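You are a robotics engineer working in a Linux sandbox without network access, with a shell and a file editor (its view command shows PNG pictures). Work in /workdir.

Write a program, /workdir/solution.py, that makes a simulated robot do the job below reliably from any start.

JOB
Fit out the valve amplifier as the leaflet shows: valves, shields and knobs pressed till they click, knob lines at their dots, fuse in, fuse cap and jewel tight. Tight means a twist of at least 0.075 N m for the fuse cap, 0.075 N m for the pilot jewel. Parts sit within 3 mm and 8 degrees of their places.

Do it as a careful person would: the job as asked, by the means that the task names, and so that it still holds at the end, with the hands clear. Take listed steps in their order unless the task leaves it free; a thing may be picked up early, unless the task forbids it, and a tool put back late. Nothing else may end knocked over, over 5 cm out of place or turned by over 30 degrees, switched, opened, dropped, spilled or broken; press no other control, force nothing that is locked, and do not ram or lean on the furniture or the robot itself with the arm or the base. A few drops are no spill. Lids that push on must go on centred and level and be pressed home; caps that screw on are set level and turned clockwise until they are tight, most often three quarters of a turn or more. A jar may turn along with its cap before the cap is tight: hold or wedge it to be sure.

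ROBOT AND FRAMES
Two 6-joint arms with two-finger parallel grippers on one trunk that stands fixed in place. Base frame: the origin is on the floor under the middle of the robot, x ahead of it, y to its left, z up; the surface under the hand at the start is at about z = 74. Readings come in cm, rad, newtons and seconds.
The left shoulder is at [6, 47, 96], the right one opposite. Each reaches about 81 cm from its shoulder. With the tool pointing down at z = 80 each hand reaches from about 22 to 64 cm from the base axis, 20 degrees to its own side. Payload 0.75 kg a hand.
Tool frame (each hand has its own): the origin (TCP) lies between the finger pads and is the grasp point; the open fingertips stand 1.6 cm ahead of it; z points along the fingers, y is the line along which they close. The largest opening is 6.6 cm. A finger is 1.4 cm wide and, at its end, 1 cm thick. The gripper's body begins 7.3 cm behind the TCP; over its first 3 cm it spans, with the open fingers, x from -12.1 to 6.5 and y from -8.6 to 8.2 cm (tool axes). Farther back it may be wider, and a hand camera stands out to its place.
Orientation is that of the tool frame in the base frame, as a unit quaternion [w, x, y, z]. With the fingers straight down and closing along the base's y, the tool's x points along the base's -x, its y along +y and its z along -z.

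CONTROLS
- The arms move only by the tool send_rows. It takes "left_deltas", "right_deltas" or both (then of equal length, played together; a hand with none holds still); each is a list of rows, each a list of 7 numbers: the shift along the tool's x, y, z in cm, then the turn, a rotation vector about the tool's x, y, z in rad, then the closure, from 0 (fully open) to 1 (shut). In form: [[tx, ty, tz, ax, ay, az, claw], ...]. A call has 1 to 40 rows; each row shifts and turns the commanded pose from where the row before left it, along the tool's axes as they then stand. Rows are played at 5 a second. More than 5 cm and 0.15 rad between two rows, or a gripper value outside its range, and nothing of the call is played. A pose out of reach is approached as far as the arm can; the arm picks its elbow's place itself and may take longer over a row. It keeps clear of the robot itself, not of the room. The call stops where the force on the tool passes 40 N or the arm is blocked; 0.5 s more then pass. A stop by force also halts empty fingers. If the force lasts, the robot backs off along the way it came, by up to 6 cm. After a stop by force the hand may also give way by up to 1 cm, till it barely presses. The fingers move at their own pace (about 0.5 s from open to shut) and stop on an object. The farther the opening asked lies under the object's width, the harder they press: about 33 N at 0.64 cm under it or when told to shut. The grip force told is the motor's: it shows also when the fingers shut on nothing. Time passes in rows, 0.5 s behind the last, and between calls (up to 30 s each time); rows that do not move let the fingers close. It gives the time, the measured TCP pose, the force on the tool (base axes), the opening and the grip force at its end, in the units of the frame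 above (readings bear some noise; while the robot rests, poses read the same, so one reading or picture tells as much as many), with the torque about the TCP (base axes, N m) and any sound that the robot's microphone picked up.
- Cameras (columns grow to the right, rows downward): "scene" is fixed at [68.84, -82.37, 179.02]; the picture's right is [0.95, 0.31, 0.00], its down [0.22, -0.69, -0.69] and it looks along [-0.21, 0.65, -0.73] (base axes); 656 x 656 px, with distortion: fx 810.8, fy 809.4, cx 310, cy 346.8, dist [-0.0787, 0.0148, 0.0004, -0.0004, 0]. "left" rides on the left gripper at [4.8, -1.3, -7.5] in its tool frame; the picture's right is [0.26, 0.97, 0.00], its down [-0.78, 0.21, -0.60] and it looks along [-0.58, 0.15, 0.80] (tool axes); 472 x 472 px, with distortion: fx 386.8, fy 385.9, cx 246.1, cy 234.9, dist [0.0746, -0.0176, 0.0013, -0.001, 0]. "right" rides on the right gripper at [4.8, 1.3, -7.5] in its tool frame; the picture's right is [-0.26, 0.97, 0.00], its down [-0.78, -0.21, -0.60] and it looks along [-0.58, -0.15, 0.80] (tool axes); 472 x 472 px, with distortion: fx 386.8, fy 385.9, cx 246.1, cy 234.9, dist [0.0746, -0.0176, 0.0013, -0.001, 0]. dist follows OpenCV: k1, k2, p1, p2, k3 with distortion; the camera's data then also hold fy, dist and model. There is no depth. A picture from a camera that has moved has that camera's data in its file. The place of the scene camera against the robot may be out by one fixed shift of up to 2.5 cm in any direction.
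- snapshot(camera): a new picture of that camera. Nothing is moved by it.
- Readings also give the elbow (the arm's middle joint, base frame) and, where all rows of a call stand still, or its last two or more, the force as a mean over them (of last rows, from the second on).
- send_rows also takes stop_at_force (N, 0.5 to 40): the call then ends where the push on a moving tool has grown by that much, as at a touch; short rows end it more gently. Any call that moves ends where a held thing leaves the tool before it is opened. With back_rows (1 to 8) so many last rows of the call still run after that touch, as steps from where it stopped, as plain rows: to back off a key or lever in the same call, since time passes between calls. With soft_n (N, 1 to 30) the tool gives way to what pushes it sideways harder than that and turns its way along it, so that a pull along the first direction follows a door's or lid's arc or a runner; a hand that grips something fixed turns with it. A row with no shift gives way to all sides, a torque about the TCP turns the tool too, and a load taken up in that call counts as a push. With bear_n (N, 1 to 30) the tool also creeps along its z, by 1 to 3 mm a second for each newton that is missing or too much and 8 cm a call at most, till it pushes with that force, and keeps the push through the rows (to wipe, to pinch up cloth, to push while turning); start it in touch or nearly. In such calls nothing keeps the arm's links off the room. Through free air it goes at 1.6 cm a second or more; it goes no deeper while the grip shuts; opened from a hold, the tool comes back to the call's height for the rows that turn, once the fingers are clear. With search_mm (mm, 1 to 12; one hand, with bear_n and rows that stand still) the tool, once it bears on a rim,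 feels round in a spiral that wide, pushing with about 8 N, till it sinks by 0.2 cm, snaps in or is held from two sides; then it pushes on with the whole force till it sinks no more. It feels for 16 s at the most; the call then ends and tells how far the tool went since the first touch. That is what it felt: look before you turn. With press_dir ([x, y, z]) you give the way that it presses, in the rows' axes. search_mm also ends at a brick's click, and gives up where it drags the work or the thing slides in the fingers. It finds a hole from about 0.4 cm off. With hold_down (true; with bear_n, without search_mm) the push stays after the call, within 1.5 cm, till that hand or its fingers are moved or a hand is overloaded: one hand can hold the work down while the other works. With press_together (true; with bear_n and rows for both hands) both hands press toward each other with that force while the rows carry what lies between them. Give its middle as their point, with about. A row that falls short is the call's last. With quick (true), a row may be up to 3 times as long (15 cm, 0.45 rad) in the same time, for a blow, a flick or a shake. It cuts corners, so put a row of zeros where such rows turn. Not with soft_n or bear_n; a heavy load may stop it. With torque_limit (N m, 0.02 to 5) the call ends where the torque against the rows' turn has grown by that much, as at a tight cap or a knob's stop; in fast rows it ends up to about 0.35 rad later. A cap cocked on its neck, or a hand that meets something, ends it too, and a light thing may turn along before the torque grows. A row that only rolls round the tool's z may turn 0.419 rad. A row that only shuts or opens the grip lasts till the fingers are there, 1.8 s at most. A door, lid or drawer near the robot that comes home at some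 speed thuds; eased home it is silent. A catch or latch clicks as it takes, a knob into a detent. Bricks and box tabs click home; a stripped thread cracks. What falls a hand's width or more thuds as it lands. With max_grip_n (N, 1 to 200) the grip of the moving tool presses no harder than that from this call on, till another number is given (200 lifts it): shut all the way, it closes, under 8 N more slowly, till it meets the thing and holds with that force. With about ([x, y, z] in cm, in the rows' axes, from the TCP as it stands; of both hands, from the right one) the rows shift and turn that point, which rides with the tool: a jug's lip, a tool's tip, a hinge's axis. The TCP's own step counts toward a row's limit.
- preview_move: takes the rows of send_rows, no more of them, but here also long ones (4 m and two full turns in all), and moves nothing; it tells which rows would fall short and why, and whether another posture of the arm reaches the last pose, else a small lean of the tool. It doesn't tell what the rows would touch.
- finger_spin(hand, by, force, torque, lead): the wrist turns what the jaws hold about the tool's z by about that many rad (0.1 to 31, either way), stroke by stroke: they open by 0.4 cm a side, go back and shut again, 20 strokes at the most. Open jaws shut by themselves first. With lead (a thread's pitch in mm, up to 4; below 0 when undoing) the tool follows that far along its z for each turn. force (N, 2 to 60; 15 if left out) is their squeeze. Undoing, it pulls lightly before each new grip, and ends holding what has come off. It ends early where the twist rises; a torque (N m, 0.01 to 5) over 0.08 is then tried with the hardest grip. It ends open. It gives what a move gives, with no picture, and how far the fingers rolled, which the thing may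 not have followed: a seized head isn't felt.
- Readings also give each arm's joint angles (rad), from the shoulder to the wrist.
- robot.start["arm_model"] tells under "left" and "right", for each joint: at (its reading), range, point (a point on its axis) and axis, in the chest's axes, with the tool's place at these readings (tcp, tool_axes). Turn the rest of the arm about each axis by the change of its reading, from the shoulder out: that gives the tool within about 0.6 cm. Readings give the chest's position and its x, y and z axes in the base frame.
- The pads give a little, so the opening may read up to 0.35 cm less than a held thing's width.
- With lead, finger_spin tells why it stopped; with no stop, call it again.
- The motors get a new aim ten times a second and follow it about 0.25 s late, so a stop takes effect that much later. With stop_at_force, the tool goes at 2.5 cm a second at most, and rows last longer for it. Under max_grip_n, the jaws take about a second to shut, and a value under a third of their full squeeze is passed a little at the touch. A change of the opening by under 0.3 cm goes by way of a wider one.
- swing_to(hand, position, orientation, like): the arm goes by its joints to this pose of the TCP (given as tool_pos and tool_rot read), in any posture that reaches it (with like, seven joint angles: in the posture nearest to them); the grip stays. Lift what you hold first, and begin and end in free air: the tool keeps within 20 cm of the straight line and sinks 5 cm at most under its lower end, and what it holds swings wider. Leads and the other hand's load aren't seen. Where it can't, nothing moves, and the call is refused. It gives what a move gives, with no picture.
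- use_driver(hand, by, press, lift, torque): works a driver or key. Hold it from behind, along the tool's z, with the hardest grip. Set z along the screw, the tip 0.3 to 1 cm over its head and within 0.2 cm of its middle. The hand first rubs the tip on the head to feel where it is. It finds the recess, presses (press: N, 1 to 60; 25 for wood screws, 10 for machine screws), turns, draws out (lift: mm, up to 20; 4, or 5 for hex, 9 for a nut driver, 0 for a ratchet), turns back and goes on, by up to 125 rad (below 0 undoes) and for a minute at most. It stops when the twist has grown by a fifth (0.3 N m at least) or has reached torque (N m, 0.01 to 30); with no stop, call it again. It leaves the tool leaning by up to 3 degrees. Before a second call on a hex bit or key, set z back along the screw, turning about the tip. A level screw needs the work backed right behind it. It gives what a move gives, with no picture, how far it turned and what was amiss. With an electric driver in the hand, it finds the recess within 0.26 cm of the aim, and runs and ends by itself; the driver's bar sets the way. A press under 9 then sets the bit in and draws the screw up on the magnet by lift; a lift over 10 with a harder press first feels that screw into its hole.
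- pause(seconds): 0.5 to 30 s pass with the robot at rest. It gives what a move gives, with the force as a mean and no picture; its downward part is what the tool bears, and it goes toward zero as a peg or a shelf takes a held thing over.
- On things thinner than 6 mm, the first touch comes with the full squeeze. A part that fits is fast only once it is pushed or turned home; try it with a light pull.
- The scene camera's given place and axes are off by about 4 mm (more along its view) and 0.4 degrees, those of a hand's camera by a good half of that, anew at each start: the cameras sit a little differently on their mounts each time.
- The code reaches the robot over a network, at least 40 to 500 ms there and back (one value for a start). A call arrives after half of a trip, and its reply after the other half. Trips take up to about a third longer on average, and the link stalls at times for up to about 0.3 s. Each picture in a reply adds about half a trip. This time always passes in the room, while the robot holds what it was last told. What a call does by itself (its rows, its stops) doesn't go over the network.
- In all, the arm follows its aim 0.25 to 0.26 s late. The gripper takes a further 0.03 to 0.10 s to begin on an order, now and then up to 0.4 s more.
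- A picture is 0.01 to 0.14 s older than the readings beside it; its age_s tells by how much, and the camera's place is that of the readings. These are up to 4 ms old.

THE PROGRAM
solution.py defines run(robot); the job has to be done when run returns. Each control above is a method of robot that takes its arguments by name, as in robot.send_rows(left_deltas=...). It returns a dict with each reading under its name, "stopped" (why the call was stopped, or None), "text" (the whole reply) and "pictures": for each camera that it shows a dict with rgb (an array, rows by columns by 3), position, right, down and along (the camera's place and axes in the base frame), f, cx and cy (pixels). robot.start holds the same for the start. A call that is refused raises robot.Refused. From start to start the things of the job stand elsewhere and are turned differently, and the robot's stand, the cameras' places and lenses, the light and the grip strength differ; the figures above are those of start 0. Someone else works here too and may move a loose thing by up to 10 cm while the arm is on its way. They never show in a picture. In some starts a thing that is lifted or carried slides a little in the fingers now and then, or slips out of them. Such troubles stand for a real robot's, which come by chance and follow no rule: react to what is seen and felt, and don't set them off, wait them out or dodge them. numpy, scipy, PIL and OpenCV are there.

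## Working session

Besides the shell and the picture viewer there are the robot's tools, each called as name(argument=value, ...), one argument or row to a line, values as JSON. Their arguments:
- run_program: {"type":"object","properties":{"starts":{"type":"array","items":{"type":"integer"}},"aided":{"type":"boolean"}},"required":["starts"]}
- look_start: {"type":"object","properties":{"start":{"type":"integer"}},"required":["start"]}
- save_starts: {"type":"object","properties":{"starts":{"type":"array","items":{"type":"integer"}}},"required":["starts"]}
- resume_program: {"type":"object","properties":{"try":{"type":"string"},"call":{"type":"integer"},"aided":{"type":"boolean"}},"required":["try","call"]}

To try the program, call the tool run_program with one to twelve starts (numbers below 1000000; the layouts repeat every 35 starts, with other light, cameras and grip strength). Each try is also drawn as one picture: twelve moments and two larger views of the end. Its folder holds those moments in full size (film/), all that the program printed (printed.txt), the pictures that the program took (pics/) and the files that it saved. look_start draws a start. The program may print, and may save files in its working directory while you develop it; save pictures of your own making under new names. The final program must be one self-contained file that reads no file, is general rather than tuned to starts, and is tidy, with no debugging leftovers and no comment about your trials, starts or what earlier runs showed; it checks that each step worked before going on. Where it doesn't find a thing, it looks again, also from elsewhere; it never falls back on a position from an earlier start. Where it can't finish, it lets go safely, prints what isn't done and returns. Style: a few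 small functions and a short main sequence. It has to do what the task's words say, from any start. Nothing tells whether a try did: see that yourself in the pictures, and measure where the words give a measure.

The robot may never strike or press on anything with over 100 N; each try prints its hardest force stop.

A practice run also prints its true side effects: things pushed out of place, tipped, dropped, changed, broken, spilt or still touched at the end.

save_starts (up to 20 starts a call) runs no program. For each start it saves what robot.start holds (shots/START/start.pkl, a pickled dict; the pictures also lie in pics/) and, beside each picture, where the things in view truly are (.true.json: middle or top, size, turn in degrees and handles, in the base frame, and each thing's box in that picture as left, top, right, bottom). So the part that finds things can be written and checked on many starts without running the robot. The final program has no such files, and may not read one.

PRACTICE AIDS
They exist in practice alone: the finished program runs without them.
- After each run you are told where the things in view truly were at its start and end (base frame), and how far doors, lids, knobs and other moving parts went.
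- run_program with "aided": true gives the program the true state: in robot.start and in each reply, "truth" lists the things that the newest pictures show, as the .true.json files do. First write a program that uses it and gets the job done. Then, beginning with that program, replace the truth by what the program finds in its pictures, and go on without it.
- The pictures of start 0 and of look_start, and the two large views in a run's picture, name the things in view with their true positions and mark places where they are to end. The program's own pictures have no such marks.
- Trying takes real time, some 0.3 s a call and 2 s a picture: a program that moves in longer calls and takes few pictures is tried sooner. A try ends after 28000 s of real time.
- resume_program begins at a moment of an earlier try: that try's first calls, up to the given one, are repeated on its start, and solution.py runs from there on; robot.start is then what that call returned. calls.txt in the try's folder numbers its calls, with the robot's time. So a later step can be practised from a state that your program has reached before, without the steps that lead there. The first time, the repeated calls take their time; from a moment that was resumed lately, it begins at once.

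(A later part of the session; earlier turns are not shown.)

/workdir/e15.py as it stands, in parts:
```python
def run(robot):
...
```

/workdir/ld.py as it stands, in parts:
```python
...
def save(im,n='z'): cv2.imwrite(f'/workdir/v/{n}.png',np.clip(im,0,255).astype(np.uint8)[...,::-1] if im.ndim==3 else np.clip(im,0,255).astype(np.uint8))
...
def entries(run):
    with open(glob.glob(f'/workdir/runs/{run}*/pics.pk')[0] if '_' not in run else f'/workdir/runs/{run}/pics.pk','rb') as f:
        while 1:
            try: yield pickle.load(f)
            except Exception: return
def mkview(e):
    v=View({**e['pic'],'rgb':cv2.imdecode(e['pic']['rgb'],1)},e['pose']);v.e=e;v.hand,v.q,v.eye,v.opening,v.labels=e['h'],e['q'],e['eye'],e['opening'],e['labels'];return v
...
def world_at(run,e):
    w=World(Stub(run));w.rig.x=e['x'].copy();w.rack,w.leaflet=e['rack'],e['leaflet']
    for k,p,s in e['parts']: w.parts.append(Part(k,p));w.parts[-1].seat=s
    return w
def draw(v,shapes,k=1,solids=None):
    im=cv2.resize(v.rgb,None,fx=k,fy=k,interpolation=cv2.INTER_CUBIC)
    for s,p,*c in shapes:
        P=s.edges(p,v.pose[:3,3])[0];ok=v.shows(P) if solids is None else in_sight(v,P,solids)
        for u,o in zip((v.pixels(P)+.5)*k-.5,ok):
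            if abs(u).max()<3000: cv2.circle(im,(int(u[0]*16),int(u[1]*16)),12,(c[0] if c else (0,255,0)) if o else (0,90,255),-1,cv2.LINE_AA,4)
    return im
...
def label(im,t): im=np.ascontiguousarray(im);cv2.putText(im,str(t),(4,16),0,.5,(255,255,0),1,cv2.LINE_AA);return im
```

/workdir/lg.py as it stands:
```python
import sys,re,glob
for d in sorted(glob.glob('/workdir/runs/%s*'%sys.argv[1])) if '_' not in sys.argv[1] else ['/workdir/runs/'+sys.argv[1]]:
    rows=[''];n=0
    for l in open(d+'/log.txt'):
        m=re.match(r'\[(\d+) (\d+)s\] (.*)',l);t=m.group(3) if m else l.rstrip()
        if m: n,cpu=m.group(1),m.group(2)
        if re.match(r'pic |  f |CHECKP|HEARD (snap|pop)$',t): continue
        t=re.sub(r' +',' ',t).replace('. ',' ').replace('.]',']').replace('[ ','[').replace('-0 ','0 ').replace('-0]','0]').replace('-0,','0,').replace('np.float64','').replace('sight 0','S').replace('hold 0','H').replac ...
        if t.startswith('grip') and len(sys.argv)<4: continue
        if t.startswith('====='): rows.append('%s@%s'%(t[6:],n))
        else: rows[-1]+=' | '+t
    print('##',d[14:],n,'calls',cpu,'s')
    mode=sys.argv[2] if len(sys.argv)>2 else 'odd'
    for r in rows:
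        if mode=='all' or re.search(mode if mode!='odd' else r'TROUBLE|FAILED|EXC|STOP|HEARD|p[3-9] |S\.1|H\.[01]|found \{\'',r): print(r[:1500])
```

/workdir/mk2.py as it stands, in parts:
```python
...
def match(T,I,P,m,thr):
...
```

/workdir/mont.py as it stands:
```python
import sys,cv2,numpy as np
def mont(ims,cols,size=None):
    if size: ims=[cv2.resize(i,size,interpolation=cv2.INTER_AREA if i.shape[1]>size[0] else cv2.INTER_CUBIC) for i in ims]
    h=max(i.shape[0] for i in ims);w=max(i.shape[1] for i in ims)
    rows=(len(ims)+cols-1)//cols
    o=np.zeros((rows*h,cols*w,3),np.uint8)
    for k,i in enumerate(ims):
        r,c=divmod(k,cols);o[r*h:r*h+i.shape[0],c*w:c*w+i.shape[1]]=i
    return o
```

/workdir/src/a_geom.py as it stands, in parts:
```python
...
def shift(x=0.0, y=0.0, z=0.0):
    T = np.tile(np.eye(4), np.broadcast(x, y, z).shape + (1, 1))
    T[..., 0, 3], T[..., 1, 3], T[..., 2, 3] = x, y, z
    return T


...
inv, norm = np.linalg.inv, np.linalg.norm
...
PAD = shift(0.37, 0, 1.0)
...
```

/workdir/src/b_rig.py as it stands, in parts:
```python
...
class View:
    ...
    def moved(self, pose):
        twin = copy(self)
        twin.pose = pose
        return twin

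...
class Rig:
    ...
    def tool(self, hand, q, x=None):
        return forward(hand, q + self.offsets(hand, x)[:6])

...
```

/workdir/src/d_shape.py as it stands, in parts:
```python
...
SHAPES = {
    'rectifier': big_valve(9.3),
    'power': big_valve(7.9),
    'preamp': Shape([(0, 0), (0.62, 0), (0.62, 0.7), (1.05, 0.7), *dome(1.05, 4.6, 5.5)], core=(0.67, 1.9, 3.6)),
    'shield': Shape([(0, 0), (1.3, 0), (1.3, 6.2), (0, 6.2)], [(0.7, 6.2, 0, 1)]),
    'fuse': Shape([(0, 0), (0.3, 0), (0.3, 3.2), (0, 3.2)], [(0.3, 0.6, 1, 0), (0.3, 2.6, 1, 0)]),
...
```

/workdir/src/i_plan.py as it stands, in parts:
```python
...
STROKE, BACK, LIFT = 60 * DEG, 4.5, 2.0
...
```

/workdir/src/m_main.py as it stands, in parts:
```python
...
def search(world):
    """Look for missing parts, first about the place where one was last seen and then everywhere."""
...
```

```bash
cd /workdir && sed -i "s/t=re.sub(r' +',' ',t)/t=re.sub(r'STOP stopped in row (\\\\d+) \\\\((.)\\\\w+ hand\\\\): the (held thing|force|arm)[^;]*',r'STOP\\\\1\\\\2 \\\\3',t);t=re.sub(r'^(leads .*|chassis \\\\[ ?(-?0\\\\.\\\\d? *){3}\\\\])$','',t);t=re.sub(r'(searched .*?) \\\\[.*, \\\\((.*)\\\\)\\\\]',r'\\\\1 \\\\2',t).replace('is no longer where it was','GONE')\n        if not t: continue\n        t=re.sub(r' +',' ',t)/" lg.py && for s in 28 11 5 ; do python lg.py 036_start$s 'TROUBLE|STOP|EXC|p[5-9] ' | cut -c1-1100; done
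```

```text
## 036_start28 1987 calls 307 s
0 rectifier@58 | 12.7 l60/7.6L>r-45/6.3 | S.52 [-2 1 0] e-2,2,4 t0/0 | down [-24 1 0] lean 0 | H.31 [1 0 1] e-5,0,-1 t91/89 L0 | 5.5 r-45/6.3 | S.08 [0 5 -1] e-1,5,-2 t90/92 | TROUBLE the rectifier GONE | searched {} 'rectifier', (0.35), 'e-1,-1,0 t90/92' | 5.4 r-45/6.3 | S.11 [0 3 0] e-1,2,0 t90/92 | TROUBLE the rectifier GONE | searched {} 'rectifier', (0.35), 'e-2,-1,0 t90/92' | 5.4 r-45/6.3 | S.15 [0 2 0] e-2,1,0 t90/92 | TROUBLE the rectifier GONE | searched {} 'rectifier', (0.31), 'e-2,0,0 t90/92' | 5.4 r-45/6.3 | S.33 [1 3 2] e-1,3,3 t90/92 | H.24 [-1 0 -1] e0,1,-1 t0/2 L3 | p0 -2,-2,-1 snap
6 shield@400 | 5.8 l0/5.3>r22/3.4 | S.27 [1 -1 -2] e-1,-1,-1 t0/0 | down [-7 -9 0] lean 0 | H.24 [2 -2 -1] e-1,0,0 t1/0 L0 | 3.3 r22/3.4 | S.33 [3 2 0] e1,3,0 t0/0 | H.28 [1 -3 1] e1,1,0 t1/1 L0 | p0 0,0,8  | p1 1,1,8  | p2 1,0,8  | p3 -1,-1,8  | p4 0,1,8  | p5 1,-1,8  | p6 -2,-1,8  | p7 0,1,8  | H.32 [0 -1 0] e1,1,0 t1/2 L0 | p8 -1,1,8  | p9 -1,-1,8  | p10 0,-1,1 snap
7 shield@566 | 6.8 r52/5.3 | S.37 [-4 4 0] e5,7,0 t0/0 | S.36 [0 0 0] e6,6,0 t0/0 | H.20 [-1 -1 -1] e7,5,0 t2/0 L0 | p0 -1,-7,0  | H.18 [-2 -2 0] e-2,-2,0 t0/24 L0 | p1 0,0,9 pop | p2 0,-2,9 pop | p3 0,1,9 pop | p4 -1,-1,9 pop | p5 1,0,9 pop | p6 -1,1,9 pop | p7 0,0,8 pop | H.23 [-4 -1 0] e-3,-2,3 t0/28 L0 | p8 1,-3,11 pop | p9 2,0,11 pop | p10 -2,0,-5 pop | H.16 [-4 1 0] e-4,-4,-1 t0/48 L0 | p11 1,-2,-6 pop | H.19 [-3 -2 0] e-5,-5,4 t0/52 L0 | p12 0,-1,-6 pop | TROUBLE the shield did not go in | down [14 -17 0] lean 0 | H.04 [3 2 -1] e-6,-8,-3 t90/29 L0 | TROUBLE something is in the way of the shield | down [14 -17 0] lean 0 | H.11 [0 1 0] e0,-1,-2 t90/39 L0 | TROUBLE something is in the way of the shield | down [14 -17 0] lean 0 | H.08 [0 1 1] e3,1,0 t91/44 L0 | 5.6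 r-38/3.4 | S.20 [9 -2 1] e1,1,0 t90/90 | S.22 [4 -3 -1] e5,-2,-1 t90/90 | H.30 [0 -1 -1] e0,1,-3 t1/1 L4 | p0 -3,-7,-4  | H.12 [-2 -2 1] e-2,0,-5 t1/15 L5 | p1 1,-3,3  | H.40 [-3 -5 0] e-5,-5,-4 t1/16 L5 | p2 1,-3,4  | H.30 [-1 0 0] e-6,-5,-5 t0/18 L4 | p3 0,-2,4  | H.28 [0 0 0] e-6,-5,-5 t0/18 L4 | p4 1,-2,4  | H.29 [0
8 shield@1111 | searched {} 'shield', (0.34), 'e0,0,0 t0/0' | 4.1 r30/3.4 | S.28 [1 2 2] e0,2,2 t0/0 | H.39 [-1 2 1] e0,-1,0 t1/0 L0 | p0 1,-1,8  | p1 0,1,7  | p2 -1,0,7  | p3 1,1,8  | p4 -1,-1,8  | p5 2,-1,8  | p6 -1,0,8  | p7 -1,-1,7  | H.38 [0 0 1] e1,-1,0 t1/0 L0 | p8 -1,0,0 snap
10 cap@1310 | 5.5 r38/1.2 | S.51 [1 4 0] e0,3,1 t0/0 | H.33 [1 -4 1] L0 | p0 0,2,9  | p1 0,0,5  | pull 0.04 | STOP14r held thing | STOP14r held thing | STOP14r held thing | STOP13r force | STOP14r held thing | STOP15r held thing | TROUBLE the fingers missed the cap | chassis [-2.4 3.9 -1.9] | twists 42:7X 42:8X 40:7X 28:8X 42:3X 36:6X 60:14 60:35 60:6 60:-3 60:4 59:7 60:32 60:3 60:4 60:33 59:16 30:18
11 jewel@1497 | 3.9 r8/0.9 | S.23 [-5 -3 -1] | S.22 [0 0 0] | H.25 [-1 0 0] L2 | p0 1,1,2  | pull 0.03 | twists 59:3 60:6 59:1 59:1 60:5 59:-4 59:3 59:-3 59:3 60:-6 59:8 59:6 59:8 59:0 59:7 59:4 59:20 29:16 29:11 29:8 29:9 29:9 29:15 29:13 29:7 29:14 29:10 29:9 29:8 29:12 29:8 28:13 | TROUBLE the jewel does not come tight | twists 29:9 29:13 29:11 29:10 29:10 29:10 29:11 29:11 29:13 29:9 29:11 29:6 29:12 29:15 29:10 29:6 29:13 29:14 29:5 29:20 29:16 29:7 29:11 29:13 29:11 29:13 29:8 29:7 29:12 29:17 29:4 29:3 | TROUBLE the jewel does not come tight | FAILED | END
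## 036_start11 1475 calls 241 s
6 shield@355 | 6.6 l0/5.3>r38/3.4 | S.15 [7 -3 0] e15,-6,1 t0/0 | TROUBLE the shield GONE | searched {} 'shield', (0.43), 'e2,1,0 t0/0' | 6.6 l0/5.3>r38/3.4 | S.22 [-1 0 1] e2,1,1 t0/0 | down [-13 -7 -2] lean 0 | H.28 [1 1 0] e0,2,1 t1/0 L0 | 4.1 r38/3.4 | S.47 [1 -1 1] e1,1,1 t0/0 | H.36 [0 0 0] e0,-1,1 t1/1 L0 | p0 -1,-1,1 snap
14 knob@944 | 4.3 r22/1.1 | S.38 [-1 5 0] e2,0,1 t0/0 | S.31 [-1 -1 0] e2,0,1 t0/0 | H.47 [2 -2 -1] e1,1,2 t2/1 L4 | line -1 0.13 | H.50 [0 0 0] e0,1,2 t1/1 L3 | p0 0,-1,3 snap | dot -7 1.03 10 true -2 | twists 7:-9 snap | dot 9 0.71 10 true 3 | twists 9:-3 snap | dot -6 0.96 10 true -3 | again 0.0 snappop | again 0.3 snappopsnappop | again 0.5 snappopsnappop | TROUBLE the knob came off | down [1 -12 0] lean 0 | H.22 [-1 -3 0] e-4,0,-12 t0/8 L0 | 4.3 r22/1.1 | S.32 [2 6 0] e0,0,0 t0/0 | S.37 [2 -1 -1] e2,-1,-1 t0/0 | H.50 [2 -4 -1] e1,1,2 t1/0 L3 | line -3 0.18 | H.56 [0 -1 -1] e0,0,3 t1/1 L4 | p0 -1,0,3 snap | dot 2 1.09 10 true -2
16 knob@1140 | 17.9 l-135/1.1L>r45/1.1 | S.57 [-1 -1 -1] e-1,-3,0 t180/180 | down [-2 -6 1] lean 0 | H.53 [0 0 0] e0,-1,2 t90/90 L0 | 6.8 r45/1.1 | S.30 [-2 2 0] e0,1,0 t90/90 | H.24 [0 5 1] e8,-3,0 t1/4 L0 | line -134 1.19 | H.27 [0 -1 1] e-1,8,-1 t0/4 L0 | p0 -2,-8,-2  | H.17 [-1 3 0] e0,10,-4 t1/43 L0 | p1 -1,-7,-4  | H.17 [-2 2 -1] e-1,13,-5 t1/45 L0 | p2 1,-2,-5  | H.18 [-1 1 -2] e-2,14,-7 t2/47 L0 | p3 0,-2,-6  | TROUBLE the knob did not go in | down [2 0 0] lean 0 | H.17 [-1 1 -1] e-1,13,-6 t2/51 L0 | 6.9 r-45/1.1 | S.04 [3 4 0] | TROUBLE the knob GONE | searched {} 'knob', (0.32), 'e0,-1,0 t90/87' | 6.8 r-52/1.1 | S.36 [1 0 0] e0,-1,1 t90/87 | H.40 [-5 -2 0] e1,-1,1 t1/4 L2 | line 102 0.59 | H.42 [0 0 1] e-1,0,2 t1/3 L5 | p0 0,0,1 snap | dot -149 0.53 3 true -152 | twists 29:7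 29:-8 29:-13 30:-8 30:-3 snappopsnap | dot -73 0.77 4 true -70 | twists 24:12 24:-11 24:-9 snap | dot -25 0.52 5 true -29 | twists 25:3 snappopsnap | dot -18 0.77 6 true -16 | again 0.0 snappopsnap | twists 18:-4 snappopsnap | dot 6 0.53 6 true 3 | twists 6:1 snappopsnap | dot -3 0.71 6 true -1 | END
## 036_start5 853 calls 217 s
5 preamp@274 | 4.0 r38/3.0 | S.16 [4 -4 0] e7,8,1 t0/0 | S.17 [6 -5 1] e13,4,2 t0/0 | S.18 [3 6 0] e16,10,1 t0/0 | H.15 [1 3 -1] L0 | p0 -1,-1,-6  | H.18 [0 0 0] L0 | p1 -1,-1,-6  | H.16 [0 0 1] L0 | p2 -2,-1,-6  | H.17 [2 -3 -1] e4,15,-2 t1/9 L0 | p3 -4,-3,0  | TROUBLE the preamp did not go in | down [-7 0 0] lean 0 | H.27 [4 -3 -1] e1,8,-1 t1/15 L0 | 4.0 r38/3.0 | S.06 [-3 6 0] | TROUBLE the preamp GONE | searched {} 'preamp', (0.21), | 6.3 l-8/3.9>r30/3.0 | S.03 [-4 5 0] | TROUBLE the preamp GONE | searched {} 'preamp', (0.21), | 6.1 l0/3.9>r30/3.0 | S.05 [1 0 -1] | TROUBLE the preamp GONE | searched {} 'preamp', (0.22), | 6.2 l0/3.9>r30/3.0 | sight -0.00 [1 0 0] | TROUBLE the preamp GONE | FAILED
6 shield@452 | searched {} 'preamp', (0.21), 'e-1,-2,0 t90/90' | 5.7 l0/4.4>r22/3.4 | S.21 [1 -1 -2] e-2,-2,-1 t0/0 | down [-2 -13 0] lean 0 | H.26 [-1 0 -1] e2,-4,-2 t2/0 L0 | 3.2 r22/3.4 | S.35 [-2 1 1] e-2,-4,1 t0/0 | H.32 [-2 -1 2] e0,-4,1 t2/1 L0 | p0 0,0,8  | p1 1,0,8  | p2 -2,-2,8  | p3 1,0,8  | p4 1,-1,8  | p5 -2,-1,1 snap
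7 shield@565 | 7.2 r52/5.3 | 5.9 l0/4.4>r22/3.4 | S.07 [-1 -5 1] e6,11,3 t0/0 | TROUBLE the shield GONE | searched {} 'shield', (0.34), 'e-1,0,1 t0/0' | 5.6 r45/5.3 | S.42 [1 -1 0] e0,-2,1 t0/0 | H.24 [-2 -3 1] e-3,-3,1 t1/1 L0 | p0 2,0,8  | p1 -3,-4,0 snap
8 shield@624 | 6.4 r52/5.3 | S.20 [7 -4 0] e14,12,1 t0/0 | S.18 [-1 -5 1] e13,8,2 t0/0 | H.23 [1 0 0] e11,7,1 t1/1 L0 | p0 0,-2,8  | p1 0,-1,8  | p2 -2,0,8  | p3 -1,0,7  | p4 0,-6,5  | H.26 [-2 -2 -2] e8,4,2 t2/11 L0 | p5 -1,-5,3  | H.18 [-3 -3 0] e4,3,2 t1/21 L0 | p6 0,1,10  | p7 2,2,10  | H.18 [-3 2 -1] e5,3,2 t1/25 L0 | p8 1,-1,10  | p9 -1,-4,8  | p10 -2,-12,-1  | H.15 [0 0 0] e0,1,-8 t1/51 L0 | p11 -1,3,-6  | H.17 [-1 1 0] e1,1,-8 t1/51 L0 | p12 -3,-2,-7  | TROUBLE the shield did not go in | down [16 -17 0] lean 0 | H.08 [-1 0 0] e0,0,-10 t90/33 L0 | TROUBLE something is in the way of the shield | down [16 -17 0] lean 0 | H.09 [0 -3 2] e-1,0,-9 t92/35 L0 | TROUBLE something is in the way of the shield | down [16 -17 0] lean 0 | H.10 [2 -2 1] e-4,0,-9 t91/30 L0 | TROUBLE something is in the way of the shield | down [16 -17 0] lean 0 | H.08 [-2 -1 0] e2,1,-8 t90/30 L0 | TROUBLE something is in the way of the shield | FAILED | END
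```

```bash
cd /workdir && for s in 20 24 29 ; do python lg.py 036_start$s 'TROUBLE|STOP|EXC|p[7-9] ' | cut -c1-800; done; sed -n 20,60p ld.py
```

```text
## 036_start20 1962 calls 204 s
2 power@137 | 10.8 l90/6.2L>r-45/6.2 | S.17 [0 1 1] e-10,-10,1 t90/92 | TROUBLE the fingers missed the power | searched {} 'power', (0.39), 'e1,0,-1 t90/92' | 13.9 l-90/2.2L>r-45/6.2 | S.40 [-1 1 0] e0,1,-1 t90/92 | down [-21 11 0] lean 0 | H.21 [-1 5 1] e2,-2,-3 t89/89 L0 | 5.6 r-45/6.2 | S.43 [6 -3 1] e3,3,0 t90/92 | S.45 [0 0 0] e3,3,0 t90/92 | H.32 [-1 1 -2] e0,0,-2 t2/2 L5 | p0 -1,-2,-2 snap
10 cap@591 | 4.1 r30/1.2 | S.44 [1 0 0] | H.44 [-5 6 1] L0 | p0 -1,3,12  | p1 0,2,13  | p2 0,2,13  | p3 0,2,13  | p4 0,2,12  | p5 -1,2,13  | p6 0,1,12  | p7 0,1,13  | H.47 [0 1 -1] L0 | p8 1,-1,13  | p9 0,-1,13  | p10 0,-1,13  | p11 1,1,13  | p12 -1,-1,13  | p13 -1,0,13  | p14 1,-1,13  | p15 -2,1,13  | H.46 [0 1 -1] L0 | p16 -1,-1,13  | p17 2,1,13  | p18 0,0,13  | p19 0,-2,13  | p20 2,0,13  | p21 -2,-1,12  | p22 2,2,13  | p23 -1,1,12  | TROUBLE the cap did not go in | down [2 5 0] lean 0 | H.42 [0 1 0] L0 | 4.1 r30/1.2 | S.50 [-6 -4 -1] | S.57 [0 0 0] | H.41 [-3 3 2] L0 | p0 -1,2,9  | p1 -1,2,6  | pull 0.72 | p2 0,1,10  | p3 0,1,9  | p4 0,1,10  | p5 0,0,9  | p6 1,0,9  | p7 -1,0,8  | H.44 [3 -4 -2] L0 | p8 0,-3,7  | p9 -1,-2,7  | p10 1,-1,7  | p11 -1,-2,7  | p12 1,1,4  | pull -0.00 | twists
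13 knob@1346 | 2.8 r0/1.1 | S.36 [-3 -2 -1] e-1,-3,0 t0/0 | H.39 [0 1 -1] e1,0,0 t2/0 L4 | line -9 1.28 | H.43 [1 -1 0] e0,0,1 t1/1 L4 | p0 -1,0,10  | p1 1,0,9  | p2 1,-2,15  | p3 0,1,10  | p4 0,0,11  | p5 -1,1,11  | p6 0,0,11  | p7 -1,-2,14  | H.41 [0 0 0] e0,1,1 t2/1 L4 | p8 1,0,10  | p9 -1,-2,14  | p10 1,2,13  | p11 -3,0,12  | p12 -1,1,11  | p13 2,1,14  | p14 -1,0,10  | p15 1,-1,15  | H.42 [0 0 0] e1,1,1 t1/1 L3 | p16 -2,0,11  | p17 0,1,1 snap | dot 2 1.22 8 true 8
16 knob@1722 | 15.4 r142/1.1L>r-45/1.1 | S.66 [1 -2 0] e0,-4,0 t180/180 | down [-5 -12 1] lean 0 | H.45 [0 -1 -1] e2,0,-1 t89/90 L0 | 6.9 r-45/1.1 | S.36 [3 -1 0] e2,-4,0 t90/87 | H.39 [0 -1 0] e-1,1,0 t3/3 L5 | line 172 0.92 | H.38 [0 0 1] e1,1,0 t3/1 L2 | p0 -4,15,18 pop | p1 -2,16,18 pop | p2 -1,14,18 pop | p3 -2,13,18 pop | p4 -1,16,18 pop | p5 -2,18,18 pop | p6 -2,18,17 pop | p7 -3,18,18 pop | H.49 [0 0 0] e1,1,-1 t3/1 L2 | p8 -2,17,18 pop | p9 -1,16,18 pop | p10 -3,18,18 pop | p11 -1,15,18 pop | p12 -1,12,18 pop | p13 -2,15,18 pop | p14 -1,13,17 pop | p15 -1,12,18 pop | H.52 [0 0 2] e1,1,-1 t2/3 L2 | p16 -2,19,22 pop | p17 -2,20,22 pop | p18 -10,46,2 pop | H.51 [2 0 12] e2,1,0 t9/11 L2 | p19 2,9,18 pop | p20 -4,11,15 pop | p21 -3,18,8 poppopsnap | dot 45 0.20 5 true 19 | dot 170 0.26
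## 036_start24 1987 calls 280 s
6 shield@375 | 8.4 r60/5.3 | 6.6 l0/4.4>r38/3.4 | S.18 [-8 -1 0] e-3,-2,2 t0/0 | S.20 [0 0 -1] e-3,-2,1 t0/0 | down [-13 0 -2] lean 0 | H.22 [0 0 1] e-1,-2,1 t1/0 L0 | 4.1 r38/3.4 | S.38 [2 3 1] e-1,1,1 t0/0 | H.24 [0 -2 0] e3,2,0 t1/1 L0 | p0 2,0,8  | p1 1,-1,8  | p2 0,-1,8  | p3 0,0,8  | p4 0,0,8  | p5 -1,-1,8  | p6 0,0,8  | p7 0,1,8  | H.25 [1 -1 1] e1,0,0 t1/2 L0 | p8 -1,1,8  | p9 -1,0,8  | p10 1,2,8  | p11 -2,0,8  | p12 0,1,8  | p13 -1,0,8  | p14 -1,-2,1 snap
7 shield@585 | 7.1 r52/5.3 | 7.1 r52/5.3 | S.41 [-9 0 0] e-4,-2,3 t0/0 | S.43 [0 0 0] e-4,-3,3 t0/0 | H.18 [0 0 2] e-1,-3,2 t1/2 L0 | p0 -1,3,-9 pop | H.11 [-1 -1 1] e11,8,-7 t1/46 L0 | p1 0,1,-5 pop | H.13 [-2 -3 1] e9,7,-4 t0/44 L0 | p2 -1,2,-5 pop | H.17 [-3 -1 1] e9,9,-2 t0/45 L0 | p3 -4,5,-4 pop | TROUBLE the shield did not go in | down [17 -15 0] lean 0 | H.16 [-1 1 0] e11,10,-2 t90/138 L0 | 5.6 r52/3.4 | sight -0.00 [-3 3 0] e5,-12,-1 t90/90 | TROUBLE the shield GONE | searched {} 'shield', (0.26), 'e0,-2,0 t90/90' | 7.4 r-45/5.3 | 7.4 r-45/5.3 | S.20 [1 -1 1] e2,-3,1 t90/90 | HEARD thud | TROUBLE the fingers missed the shield | searched {} 'shield', (0.2), | 7.8 r60/5.3 | 7.5 l22/4.4>r45/3.4 | S.20 [-4 2 -1] e1,-3,-1 t0/0 | down [3 4 0] lean 0 | H.24 [0 -2 1] e-1,-2,0 t1/0 L0 | 4.7
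8 shield@922 | TROUBLE no way to take the shield to its seat | FAILED
9 fuse@922 | 5.0 r30/2.6 | S.29 [0 4 0] e4,2,1 t0/0 | TROUBLE the fingers missed the fuse | searched {} 'fuse', (0.45), 'e-2,-2,1 t0/0' | 5.0 r30/2.6 | S.49 [1 1 -1] e-1,-1,0 t0/0 | H.52 [-1 0 1] e1,0,-1 t1/2 L0 | p0 2,2,-2 
12 knob@1342 | 3.4 r15/1.1 | S.44 [-1 0 -1] e-1,-2,1 t0/0 | TROUBLE the fingers missed the knob | searched {} 'knob', (0.41), 'e0,-2,1 t0/0' | 3.5 r15/1.1 | S.39 [-1 -1 0] e-2,-3,2 t0/0 | H.34 [-1 1 2] e2,0,0 t1/1 L3 | line 4 0.51 | H.39 [0 0 1] e1,0,0 t1/3 L2 | p0 0,0,-1 snap | dot -3 0.92 13 true 2
13 knob@1400 | 4.0 r22/1.1 | S.39 [-1 0 1] e-1,-2,2 t0/0 | H.32 [-1 0 1] e1,0,1 t2/1 L5 | line 4 0.62 | H.42 [0 0 2] e0,0,0 t1/2 L3 | p0 0,2,10  | p1 0,0,0 snap | dot -7 0.91 10 true -1 | twists 6:0 snap | dot 10 0.78 6 true 5 | twists 9:13 snap | dot -7 0.94 12 true -2 | twists 7:-3 snap | dot 10 0.78 5 true 5 | twists 9:14 snap | dot -8 0.94 12 true -2 | twists 7:-6 snap | dot 5 0.77 6 true 2 | twists 5:0 snap | TROUBLE the knob does not point at its dot | dot -6 0.89 10 true -1 | twists 5:0 snap | dot 8 0.81 6 true 3 | twists 7:3 snap | dot -10 0.98 11 true -3 | twists 9:-6 snap | dot 8 0.80 6 true 6 | twists 7:2 snap | dot -6 0.93 11 true 0 | twists 5:-8 snap | dot 10 0.80 6 true 5 | twists 9:10 snap | TROUBLE the knob does not point at its dot | dot -7 0.89 10 true -4 | twists 6:-1 sn
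## 036_start29 1763 calls 274 s
2 power@156 | 10.1 l-105/4.2L>r-52/6.2 | S.04 [-10 -3 0] | TROUBLE the power GONE | searched {} 'power', (0.45), 'e6,-2,1 t90/92' | 15.2 l135/2.2L>r45/6.2 | S.35 [1 1 -1] e7,-1,0 t90/92 | down [-6 -7 1] lean 0 | STOP15l held thing | TROUBLE the arm was stopped on its way | searched {} 'power', (0.22), 'e5,-4,-7 t90/107' | 9.8 l-90/4.2L>r-52/6.2 | S.25 [-1 4 1] e4,0,-7 t90/107 | down [-4 -5 1] lean 0 | H.34 [0 -2 -15] e1,-1,-4 t106/107 L0 | 6.0 r-52/6.2 | S.37 [-5 5 2] e1,2,1 t90/92 | S.43 [2 1 1] e3,3,1 t90/92 | H.30 [1 -2 -1] e-2,0,1 t1/1 L3 | p0 0,-2,1 snap
9 fuse@624 | 6.1 r38/2.6 | S.55 [0 3 0] e4,4,0 t0/0 | H.38 [-1 -1 0] e-2,2,1 t1/4 L0 | p0 1,0,17  | p1 0,1,18  | p2 -1,1,18  | p3 -1,-2,18  | p4 0,-1,18  | p5 1,0,18  | p6 -1,1,18  | p7 -1,0,18  | H.55 [0 0 1] e-1,2,1 t1/0 L0 | p8 1,0,18  | p9 1,-1,18  | p10 -2,0,18  | p11 3,0,18  | p12 -1,-1,18  | p13 1,1,-4 
11 jewel@942 | 5.2 r22/0.9 | S.33 [0 0 -1] | H.32 [1 -2 -2] L0 | p0 0,0,9  | p1 0,1,3  | pull 0.05 | TROUBLE the fingers missed the jewel | STOP2r held thing | TROUBLE the fingers missed the jewel | twists 60:1 60:5 59:-3 59:9 59:6 59:0 59:4 59:1 59:-1 59:9 59:1 59:-3 59:1 59:3 59:5 59:0 58:27 28:31
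13 knob@1219 | 5.3 r38/1.1 | S.34 [0 1 0] e1,1,1 t0/0 | H.31 [0 -3 1] e-1,0,1 t2/2 L3 | line 1 0.78 | H.38 [1 -1 1] e1,1,1 t1/2 L3 | p0 1,0,10  | p1 0,-1,1 snap | dot -41 0.92 7 true -46 | twists 20:1 20:-2 snap | dot -22 1.14 13 true -16 | again 0.0 snappopsnap | twists 22:1 snappopsnap | dot 5 0.98 7 true 0 | again 0.0 snappopsnap | twists 4:6 snappopsnap | dot -12 1.18 13 true -5 | twists 11:-5 snap | dot 9 0.97 7 true 4 | twists 8:3 snap | dot -8 1.13 13 true -4 | twists 7:-3 snap | TROUBLE the knob does not point at its dot | dot -1 1.00 10 true 3
14 knob@1385 | 4.2 r22/1.1 | S.34 [0 0 -1] e2,1,0 t0/0 | H.41 [0 -2 1] e0,1,0 t1/1 L4 | line -17 0.01 | H.41 [0 0 0] e0,1,0 t0/2 L3 | p0 0,0,0 snap | dot -5 0.91 9 true -7 | again 0.0 snappopsnap | twists 5:-16 snappopsnap | dot -10 1.32 10 true -4 | twists 10:-6 snap | dot 6 0.89 9 true 4 | again 0.0 snappopsnap | twists 5:0 snappopsnap | dot -7 1.31 10 true -2 | again 0.0 snappopsnap | twists 7:-12 snappopsnap | dot 6 0.89 9 true 4 | twists 5:3 snap | dot -5 1.32 10 true -1 | twists 5:-7 snap | TROUBLE the knob does not point at its dot | dot -1 0.97 8 true 1
16 knob@1589 | 4.3 r22/1.1 | S.36 [1 1 0] e1,0,0 t0/0 | H.33 [1 -2 1] e0,1,0 t1/0 L2 | line 8 0.04 | H.37 [0 1 0] e0,2,0 t1/2 L2 | p0 0,-4,10  | p1 0,0,0 snap | dot 5 0.93 7 true 5 | STOP2r held thing | TROUBLE the fingers missed the knob | dot 7 0.88 6 true 5 | twists 6:13 snap | dot -6 1.26 5 true -1 | twists 6:-2 snap | dot 10 0.98 10 true 4 | twists 10:11 snap | dot -7 1.29 5 true -3 | twists 7:3 snap | dot 9 0.97 10 true 3 | twists 8:3 snappopsnap | dot -9 1.25 5 true -4 | twists 9:0 snap | TROUBLE the knob does not point at its dot | dot 0 0.94 7 true -2 | END
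    return w
def draw(v,shapes,k=1,solids=None):
    im=cv2.resize(v.rgb,None,fx=k,fy=k,interpolation=cv2.INTER_CUBIC)
    for s,p,*c in shapes:
        P=s.edges(p,v.pose[:3,3])[0];ok=v.shows(P) if solids is None else in_sight(v,P,solids)
        for u,o in zip((v.pixels(P)+.5)*k-.5,ok):
            if abs(u).max()<3000: cv2.circle(im,(int(u[0]*16),int(u[1]*16)),12,(c[0] if c else (0,255,0)) if o else (0,90,255),-1,cv2.LINE_AA,4)
    return im
def crop(v,c,half,out=280,shapes=(),img=None):
    uv=v.pixels(np.array([c]))[0];r=half*v.lens[0,0]/norm(v.pose[:3,3]-c);k=out/2/r
    im=cv2.warpAffine(np.float32(v.rgb if img is None else img),np.array([[k,0,out/2-k*uv[0]],[0,k,out/2-k*uv[1]]]),(out,out),flags=cv2.INTER_CUBIC)
    im=np.clip(im*(240/max(30,np.percentile(im,99.5))),0,255).astype(np.uint8)
    if im.ndim==2: im=np.dstack([im]*3)
    for s,p,*col in shapes:
        P=s.edges(p,v.pose[:3,3])[0]
        for u,o in zip((v.pixels(P)-uv)*k+out/2,v.shows(P)):
            if abs(u).max()<3000: cv2.circle(im,(int(u[0]*16),int(u[1]*16)),14,(col[0] if col else (0,255,0)) if o else (0,90,255),-1,cv2.LINE_AA,4)
    return im
def label(im,t): im=np.ascontiguousarray(im);cv2.putText(im,str(t),(4,16),0,.5,(255,255,0),1,cv2.LINE_AA);return im
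```

```bash
cd /workdir && export OMP_NUM_THREADS=1 && cat > pv.py <<'E'
from ld import *
import re
def picnos(run,rx):
    out=[];last=None
    for l in open(f'runs/{run}/log.txt'):
        m=re.match(r'\[\d+ \d+s\] pic (\d+)',l)
        if m: last=int(m.group(1))
        elif re.search(rx,l): out.append((last,l.split('] ',1)[1].strip()))
    return out
_c={}
def ent(run,i):
    if run not in _c: _c.clear();_c[run]=list(entries(run))
    return _c[run][i]
def tool_of(run,e):
    w=world_at(run,e);return w,w.rig.tool(e['h'],e['q'])
def show(run,i,half=7,out=330):
    e=ent(run,i);v=mkview(e);w,T=tool_of(run,e);v=v.moved(T@e['eye'])
    if e['held']: sh=[(SHAPES[e['held'][0]],T@e['held'][1])];c=(T@PAD)[:3,3]
    else:
        c=(T@shift(z=BACK)@PAD)[:3,3];p=min((p for p in w.parts if p.pose is not None),key=lambda p:norm(p.middle-c));sh=[(p.shape,p.pose)]
    im=draw(v,sh,1);return label(cv2.resize(im,(out,out),interpolation=cv2.INTER_AREA),'%s %d'%(run[4:],i))
if __name__=='__main__':
    ims=[]
    for a in sys.argv[1:]:
        run,rx,*k=a.split('@');P=picnos(run,rx);k=eval(k[0]) if k else [0]
        for j in k: print(run,P[j]);ims.append(show(run,P[j][0],out=420))
    while len(ims)%4: ims.append(ims[0]*0)
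    save(np.vstack([np.hstack(ims[i:i+4]) for i in range(0,len(ims),4)]))
E
python pv.py '036_start28@sight 0.08' '036_start28@sight 0.37 .*e5,7' '036_start28@hold 0.20 .*e7,5' '036_start7@hold 0.20' '036_start5@sight 0.16' '036_start5@hold 0.15@[0]' '036_start5@sight 0.20 .*e14' '036_start5@hold 0.23 .*e11,7' '036_start11@hold 0.24 .*e8,-3' '036_start20@sight 0.17' '036_start4@hold 0.22 .*t20' '036_start14@hold 0.22 .*t74'
```

```text
036_start28 (25, 'sight 0.08 [-0.  5. -1.] e-1,5,-2 t90/92')
036_start28 (66, 'sight 0.37 [-4.  4. -0.] e5,7,0 t0/0')
036_start28 (68, 'hold 0.20 [-1. -1. -1.] e7,5,0 t2/0 L0')
036_start7 (23, 'hold 0.20 [-1.  0. -0.] e-3,-3,13 t1/1 L0')
036_start5 (37, 'sight 0.16 [ 4. -4.  0.] e7,8,1 t0/0')
036_start5 (40, 'hold 0.15 [ 1.  3. -1.] None L0')
036_start5 (85, 'sight 0.20 [ 7. -4. -0.] e14,12,1 t0/0')
036_start5 (87, 'hold 0.23 [ 1. -0.  0.] e11,7,1 t1/1 L0')
036_start11 (106, 'hold 0.24 [-0.  5.  1.] e8,-3,-0 t1/4 L0')
036_start20 (28, 'sight 0.17 [-0.  1.  1.] e-10,-10,1 t90/92')
036_start4 (24, 'hold 0.22 [-0. -1.  2.] e0,-0,1 t20/21 L0')
036_start14 (29, 'hold 0.22 [ 1. -1. 16.] e-4,5,1 t74/83 L0')
```

View /workdir/v/z.png

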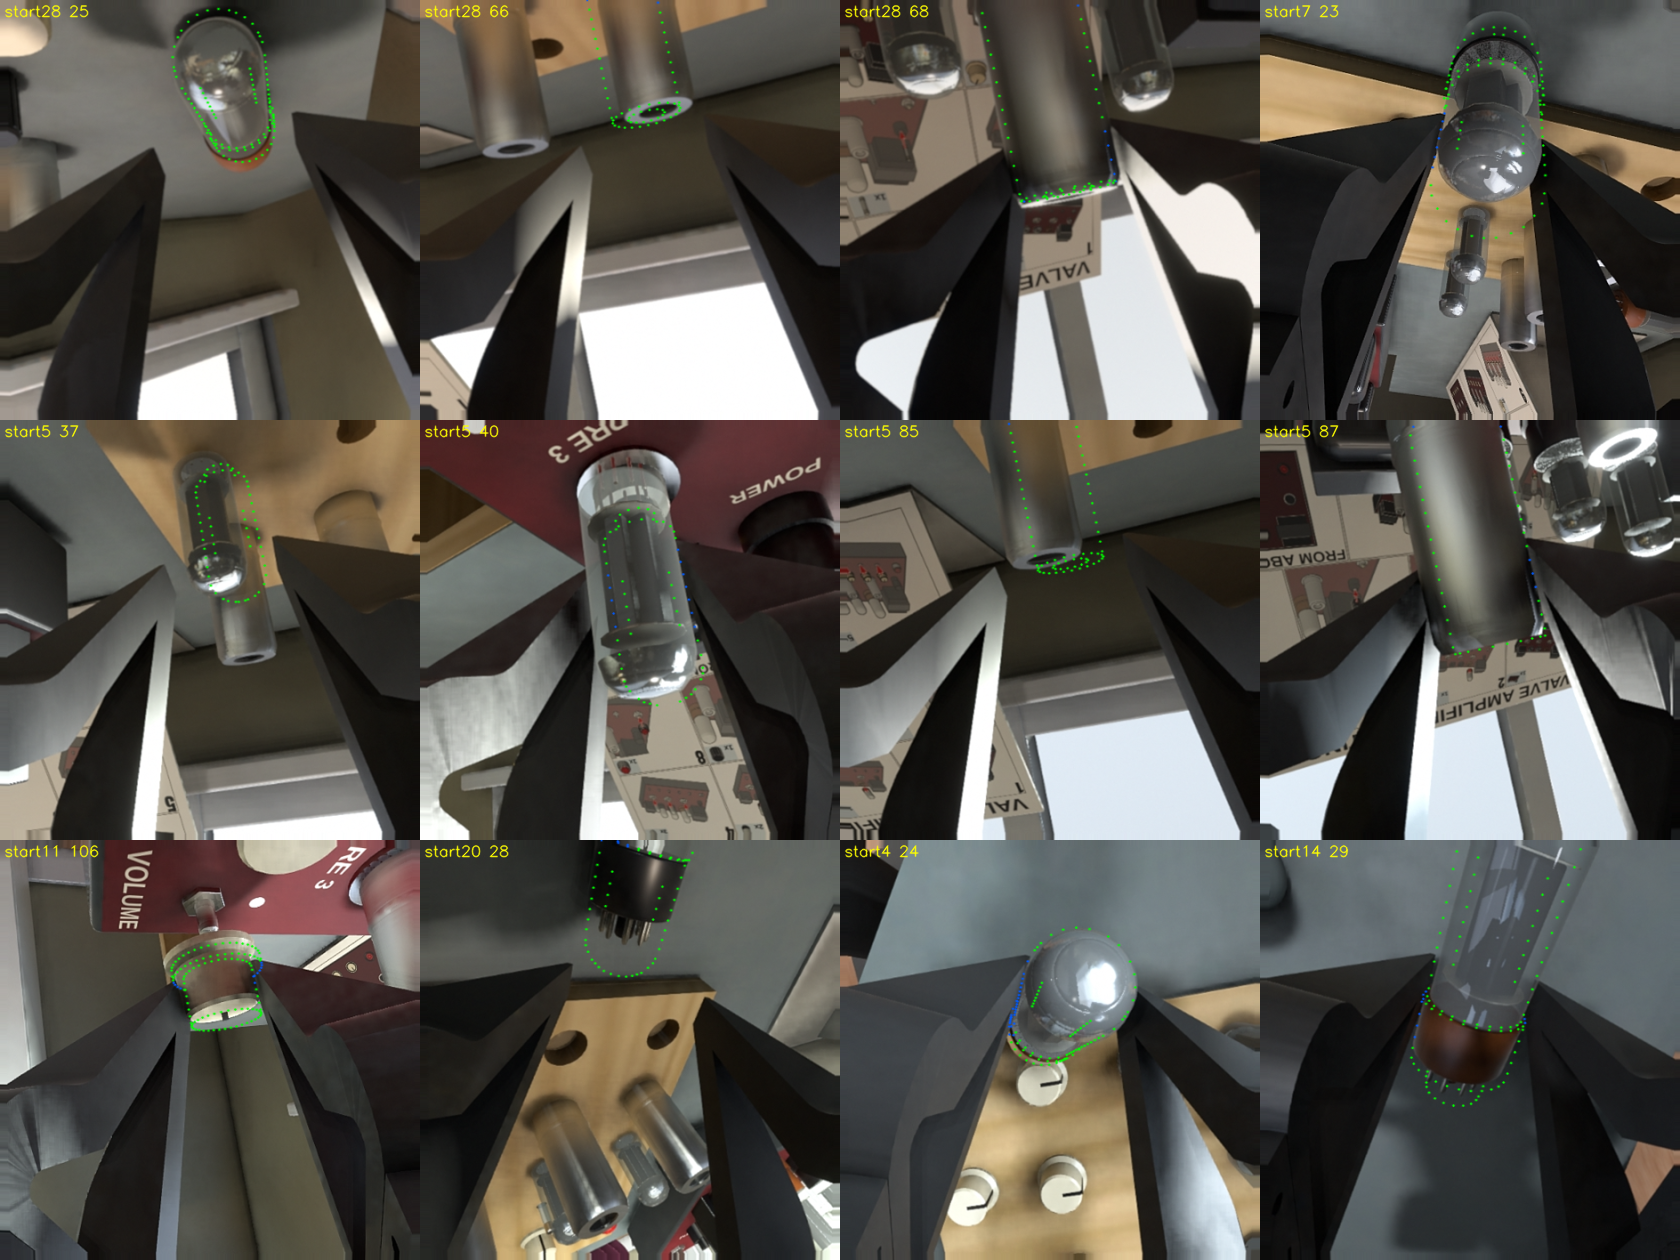

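```bash
cd /workdir && export OMP_NUM_THREADS=1 && grep -n -B12 -A6 'held thing' runs/036_start14/log.txt | sed -n 1,26p | cut -c1-150; grep -B9 'hold 0.22 .*t20' runs/036_start4/log.txt | cut -c1-150; grep -A22 'line 172' runs/036_start20/log.txt | cut -c1-150; sed -n '790,800p' runs/036_start14/calls.txt | cut -c1-200
```

```text
391-[763 183s] peck 4 -0,-1,17 
392-[769 183s]   f 0.0 [-0.  -1.   8.1] F [ 2. -0. 10.] 
393-[770 183s]   f 0.0 [ 1.  -0.4  8.2] F [-4. -3. 12.] 
394-[771 183s]   f 3.0 [ 1.3 -0.1  8.1] F [-7. -5. 16.] 
395-[772 183s] peck 5 3,-2,8 
396-[778 183s]   f 0.0 [-1.3  0.7  5.9] F [1. 2. 5.] 
397-[779 183s]   f 0.0 [-1.5  0.5  3. ] F [-7. -5. 10.] 
398-[780 183s]   f 0.0 [-1.5  0.6  3. ] F [-11.  -7.  15.] 
399-[781 183s]   f 3.0 [-1.6  0.6  2.9] F [-11.  -7.  18.] 
400-[782 183s] peck 6 -1,-1,3 
401-[784 184s] pull 0.02
402-[791 184s] pic 64 right [ 47. -19.  94.] [ 0.7  0.4  1.9 -0.6  0.2 -2.4] 2 [-0.   0.1 -0.2 -0.1  0.  -0.4]
403:[799 184s] STOP stopped in row 14 (right hand): the held thing left the tool; the commanded pose is now the measured one
404-[801 184s] HEARD pop
405:[806 184s] STOP stopped in row 15 (right hand): the held thing left the tool; the commanded pose is now the measured one
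406-[810 184s]   f 0.0 [  7.7 -17.6  -4.7] F [-13. -26.  11.] snappop
407-[811 184s] again 0.0 snappop
408-[814 184s]   f 0.0 [  8.5 -17.3  -4.1] F [ -7. -22.  11.] snappop
409-[815 184s] again 0.3 snappop
410-[818 184s]   f 0.0 [  5.5 -16.5  -0.7] F [ -8. -21.   8.] snappop
411-[819 184s] again 0.5 snappop
--
447-[887 215s] sight 0.23 [ 3.  1. -1.] None
448-[892 215s] grip 2.04 skew 0 [ 0.  0. -0.]
449-[897 215s] pic 90 right [ 44. -21.  91.] [ 0.6  0.7  1.3 -0.   1.2 -0.6] 2 [-0.2 -0.2  0.1  0.1 -0.1  0. ]
450-[897 215s] hold 0.16 [-1.  1.  1.] None L2
[55 62s] found {} [('jew', 0.3), ('shi', 0.3), ('pre', 0.29), ('pow', 0.3)]
[55 62s] CHECKPOINT s
[55 62s] ===== 0 rectifier
[55 71s] route 8.5 l-45/7.6>r38/6.3
[59 71s] pic 23 left [65. 16. 95.] [ 0.6  0.9  1.1 -0.5  0.5 -2.5] 0 []
[59 71s] sight 0.27 [-0.  1.  1.] e-0,-0,3 t0/0
[64 71s] grip 2.82 skew 0 [-0.  1. -1.]
[65 71s] down [-18.  -3.  -2.] lean 0
[69 71s] pic 24 left [38.  9. 93.] [ 0.9  1.2  0.4 -0.1  2.  -0.3] 0 []
[69 72s] hold 0.22 [-0. -1.  2.] e0,-0,1 t20/21 L0
[1758 197s] line 172 0.92
[1760 197s] HEARD pop
[1762 197s] pic 94 right [ 63. -38.  92.] [0.  0.7 1.6 1.  0.5 1.7] 2 [ 0.  -0.   0.3 -0.1  0.1  0.1]
[1762 197s] hold 0.38 [ 0. -0.  1.] e1,1,-0 t3/1 L2
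[1770 197s]   f 0.0 [-3.6 15.3 18. ] F [-2.  5. 14.] pop
[1771 197s] peck 0 -4,15,18 pop
[1777 197s]   f 0.0 [-2.9 16.4 18.1] F [ 0.  2. 16.] pop
[1778 197s] peck 1 -2,16,18 pop
[1784 198s]   f 0.0 [-2.3 14.8 17.9] F [-3.  3. 16.] pop
[1785 198s] peck 2 -1,14,18 pop
[1791 198s]   f 0.0 [-3.3 14.6 17.6] F [-6.  3. 17.] pop
[1792 198s] peck 3 -2,13,18 pop
[1798 198s]   f 0.0 [-3.  17.8 17.8] F [-1.  5. 15.] pop
[1799 198s] peck 4 -1,16,18 pop
[1805 198s]   f 0.0 [-3.4 19.8 17.6] F [ 4.  6. 16.] pop
[1806 198s] peck 5 -2,18,18 pop
[1812 198s]   f 0.0 [-3.5 20.1 17.5] F [-3.  6. 16.] pop
[1813 198s] peck 6 -2,18,17 pop
[1819 198s]   f 0.0 [-5.1 20.3 17.6] F [-6.  7. 16.] pop
[1820 198s] peck 7 -3,18,18 pop
[1825 198s] pic 95 right [ 63. -38.  92.] [0.  0.7 1.6 1.  0.5 1.7] 2 [-0.5  0.6 -0.5 -0.3 -0.5 -0.1]
[1825 199s] hold 0.49 [ 0. -0. -0.] e1,1,-1 t3/1 L2
[1833 199s]   f 0.0 [-3.6 19.3 17.6] F [-6.  5. 17.] pop
790 1337.0 s send_rows
791 1337.3 s snapshot
792 1339.8 s send_rows
793 1348.6 s send_rows
794 1352.5 s send_rows
795 1353.8 s send_rows
796 1355.1 s send_rows
797 1356.2 s send_rows
798 1357.6 s send_rows
799 1361.1 s send_rows
800 1362.4 s send_rows
```

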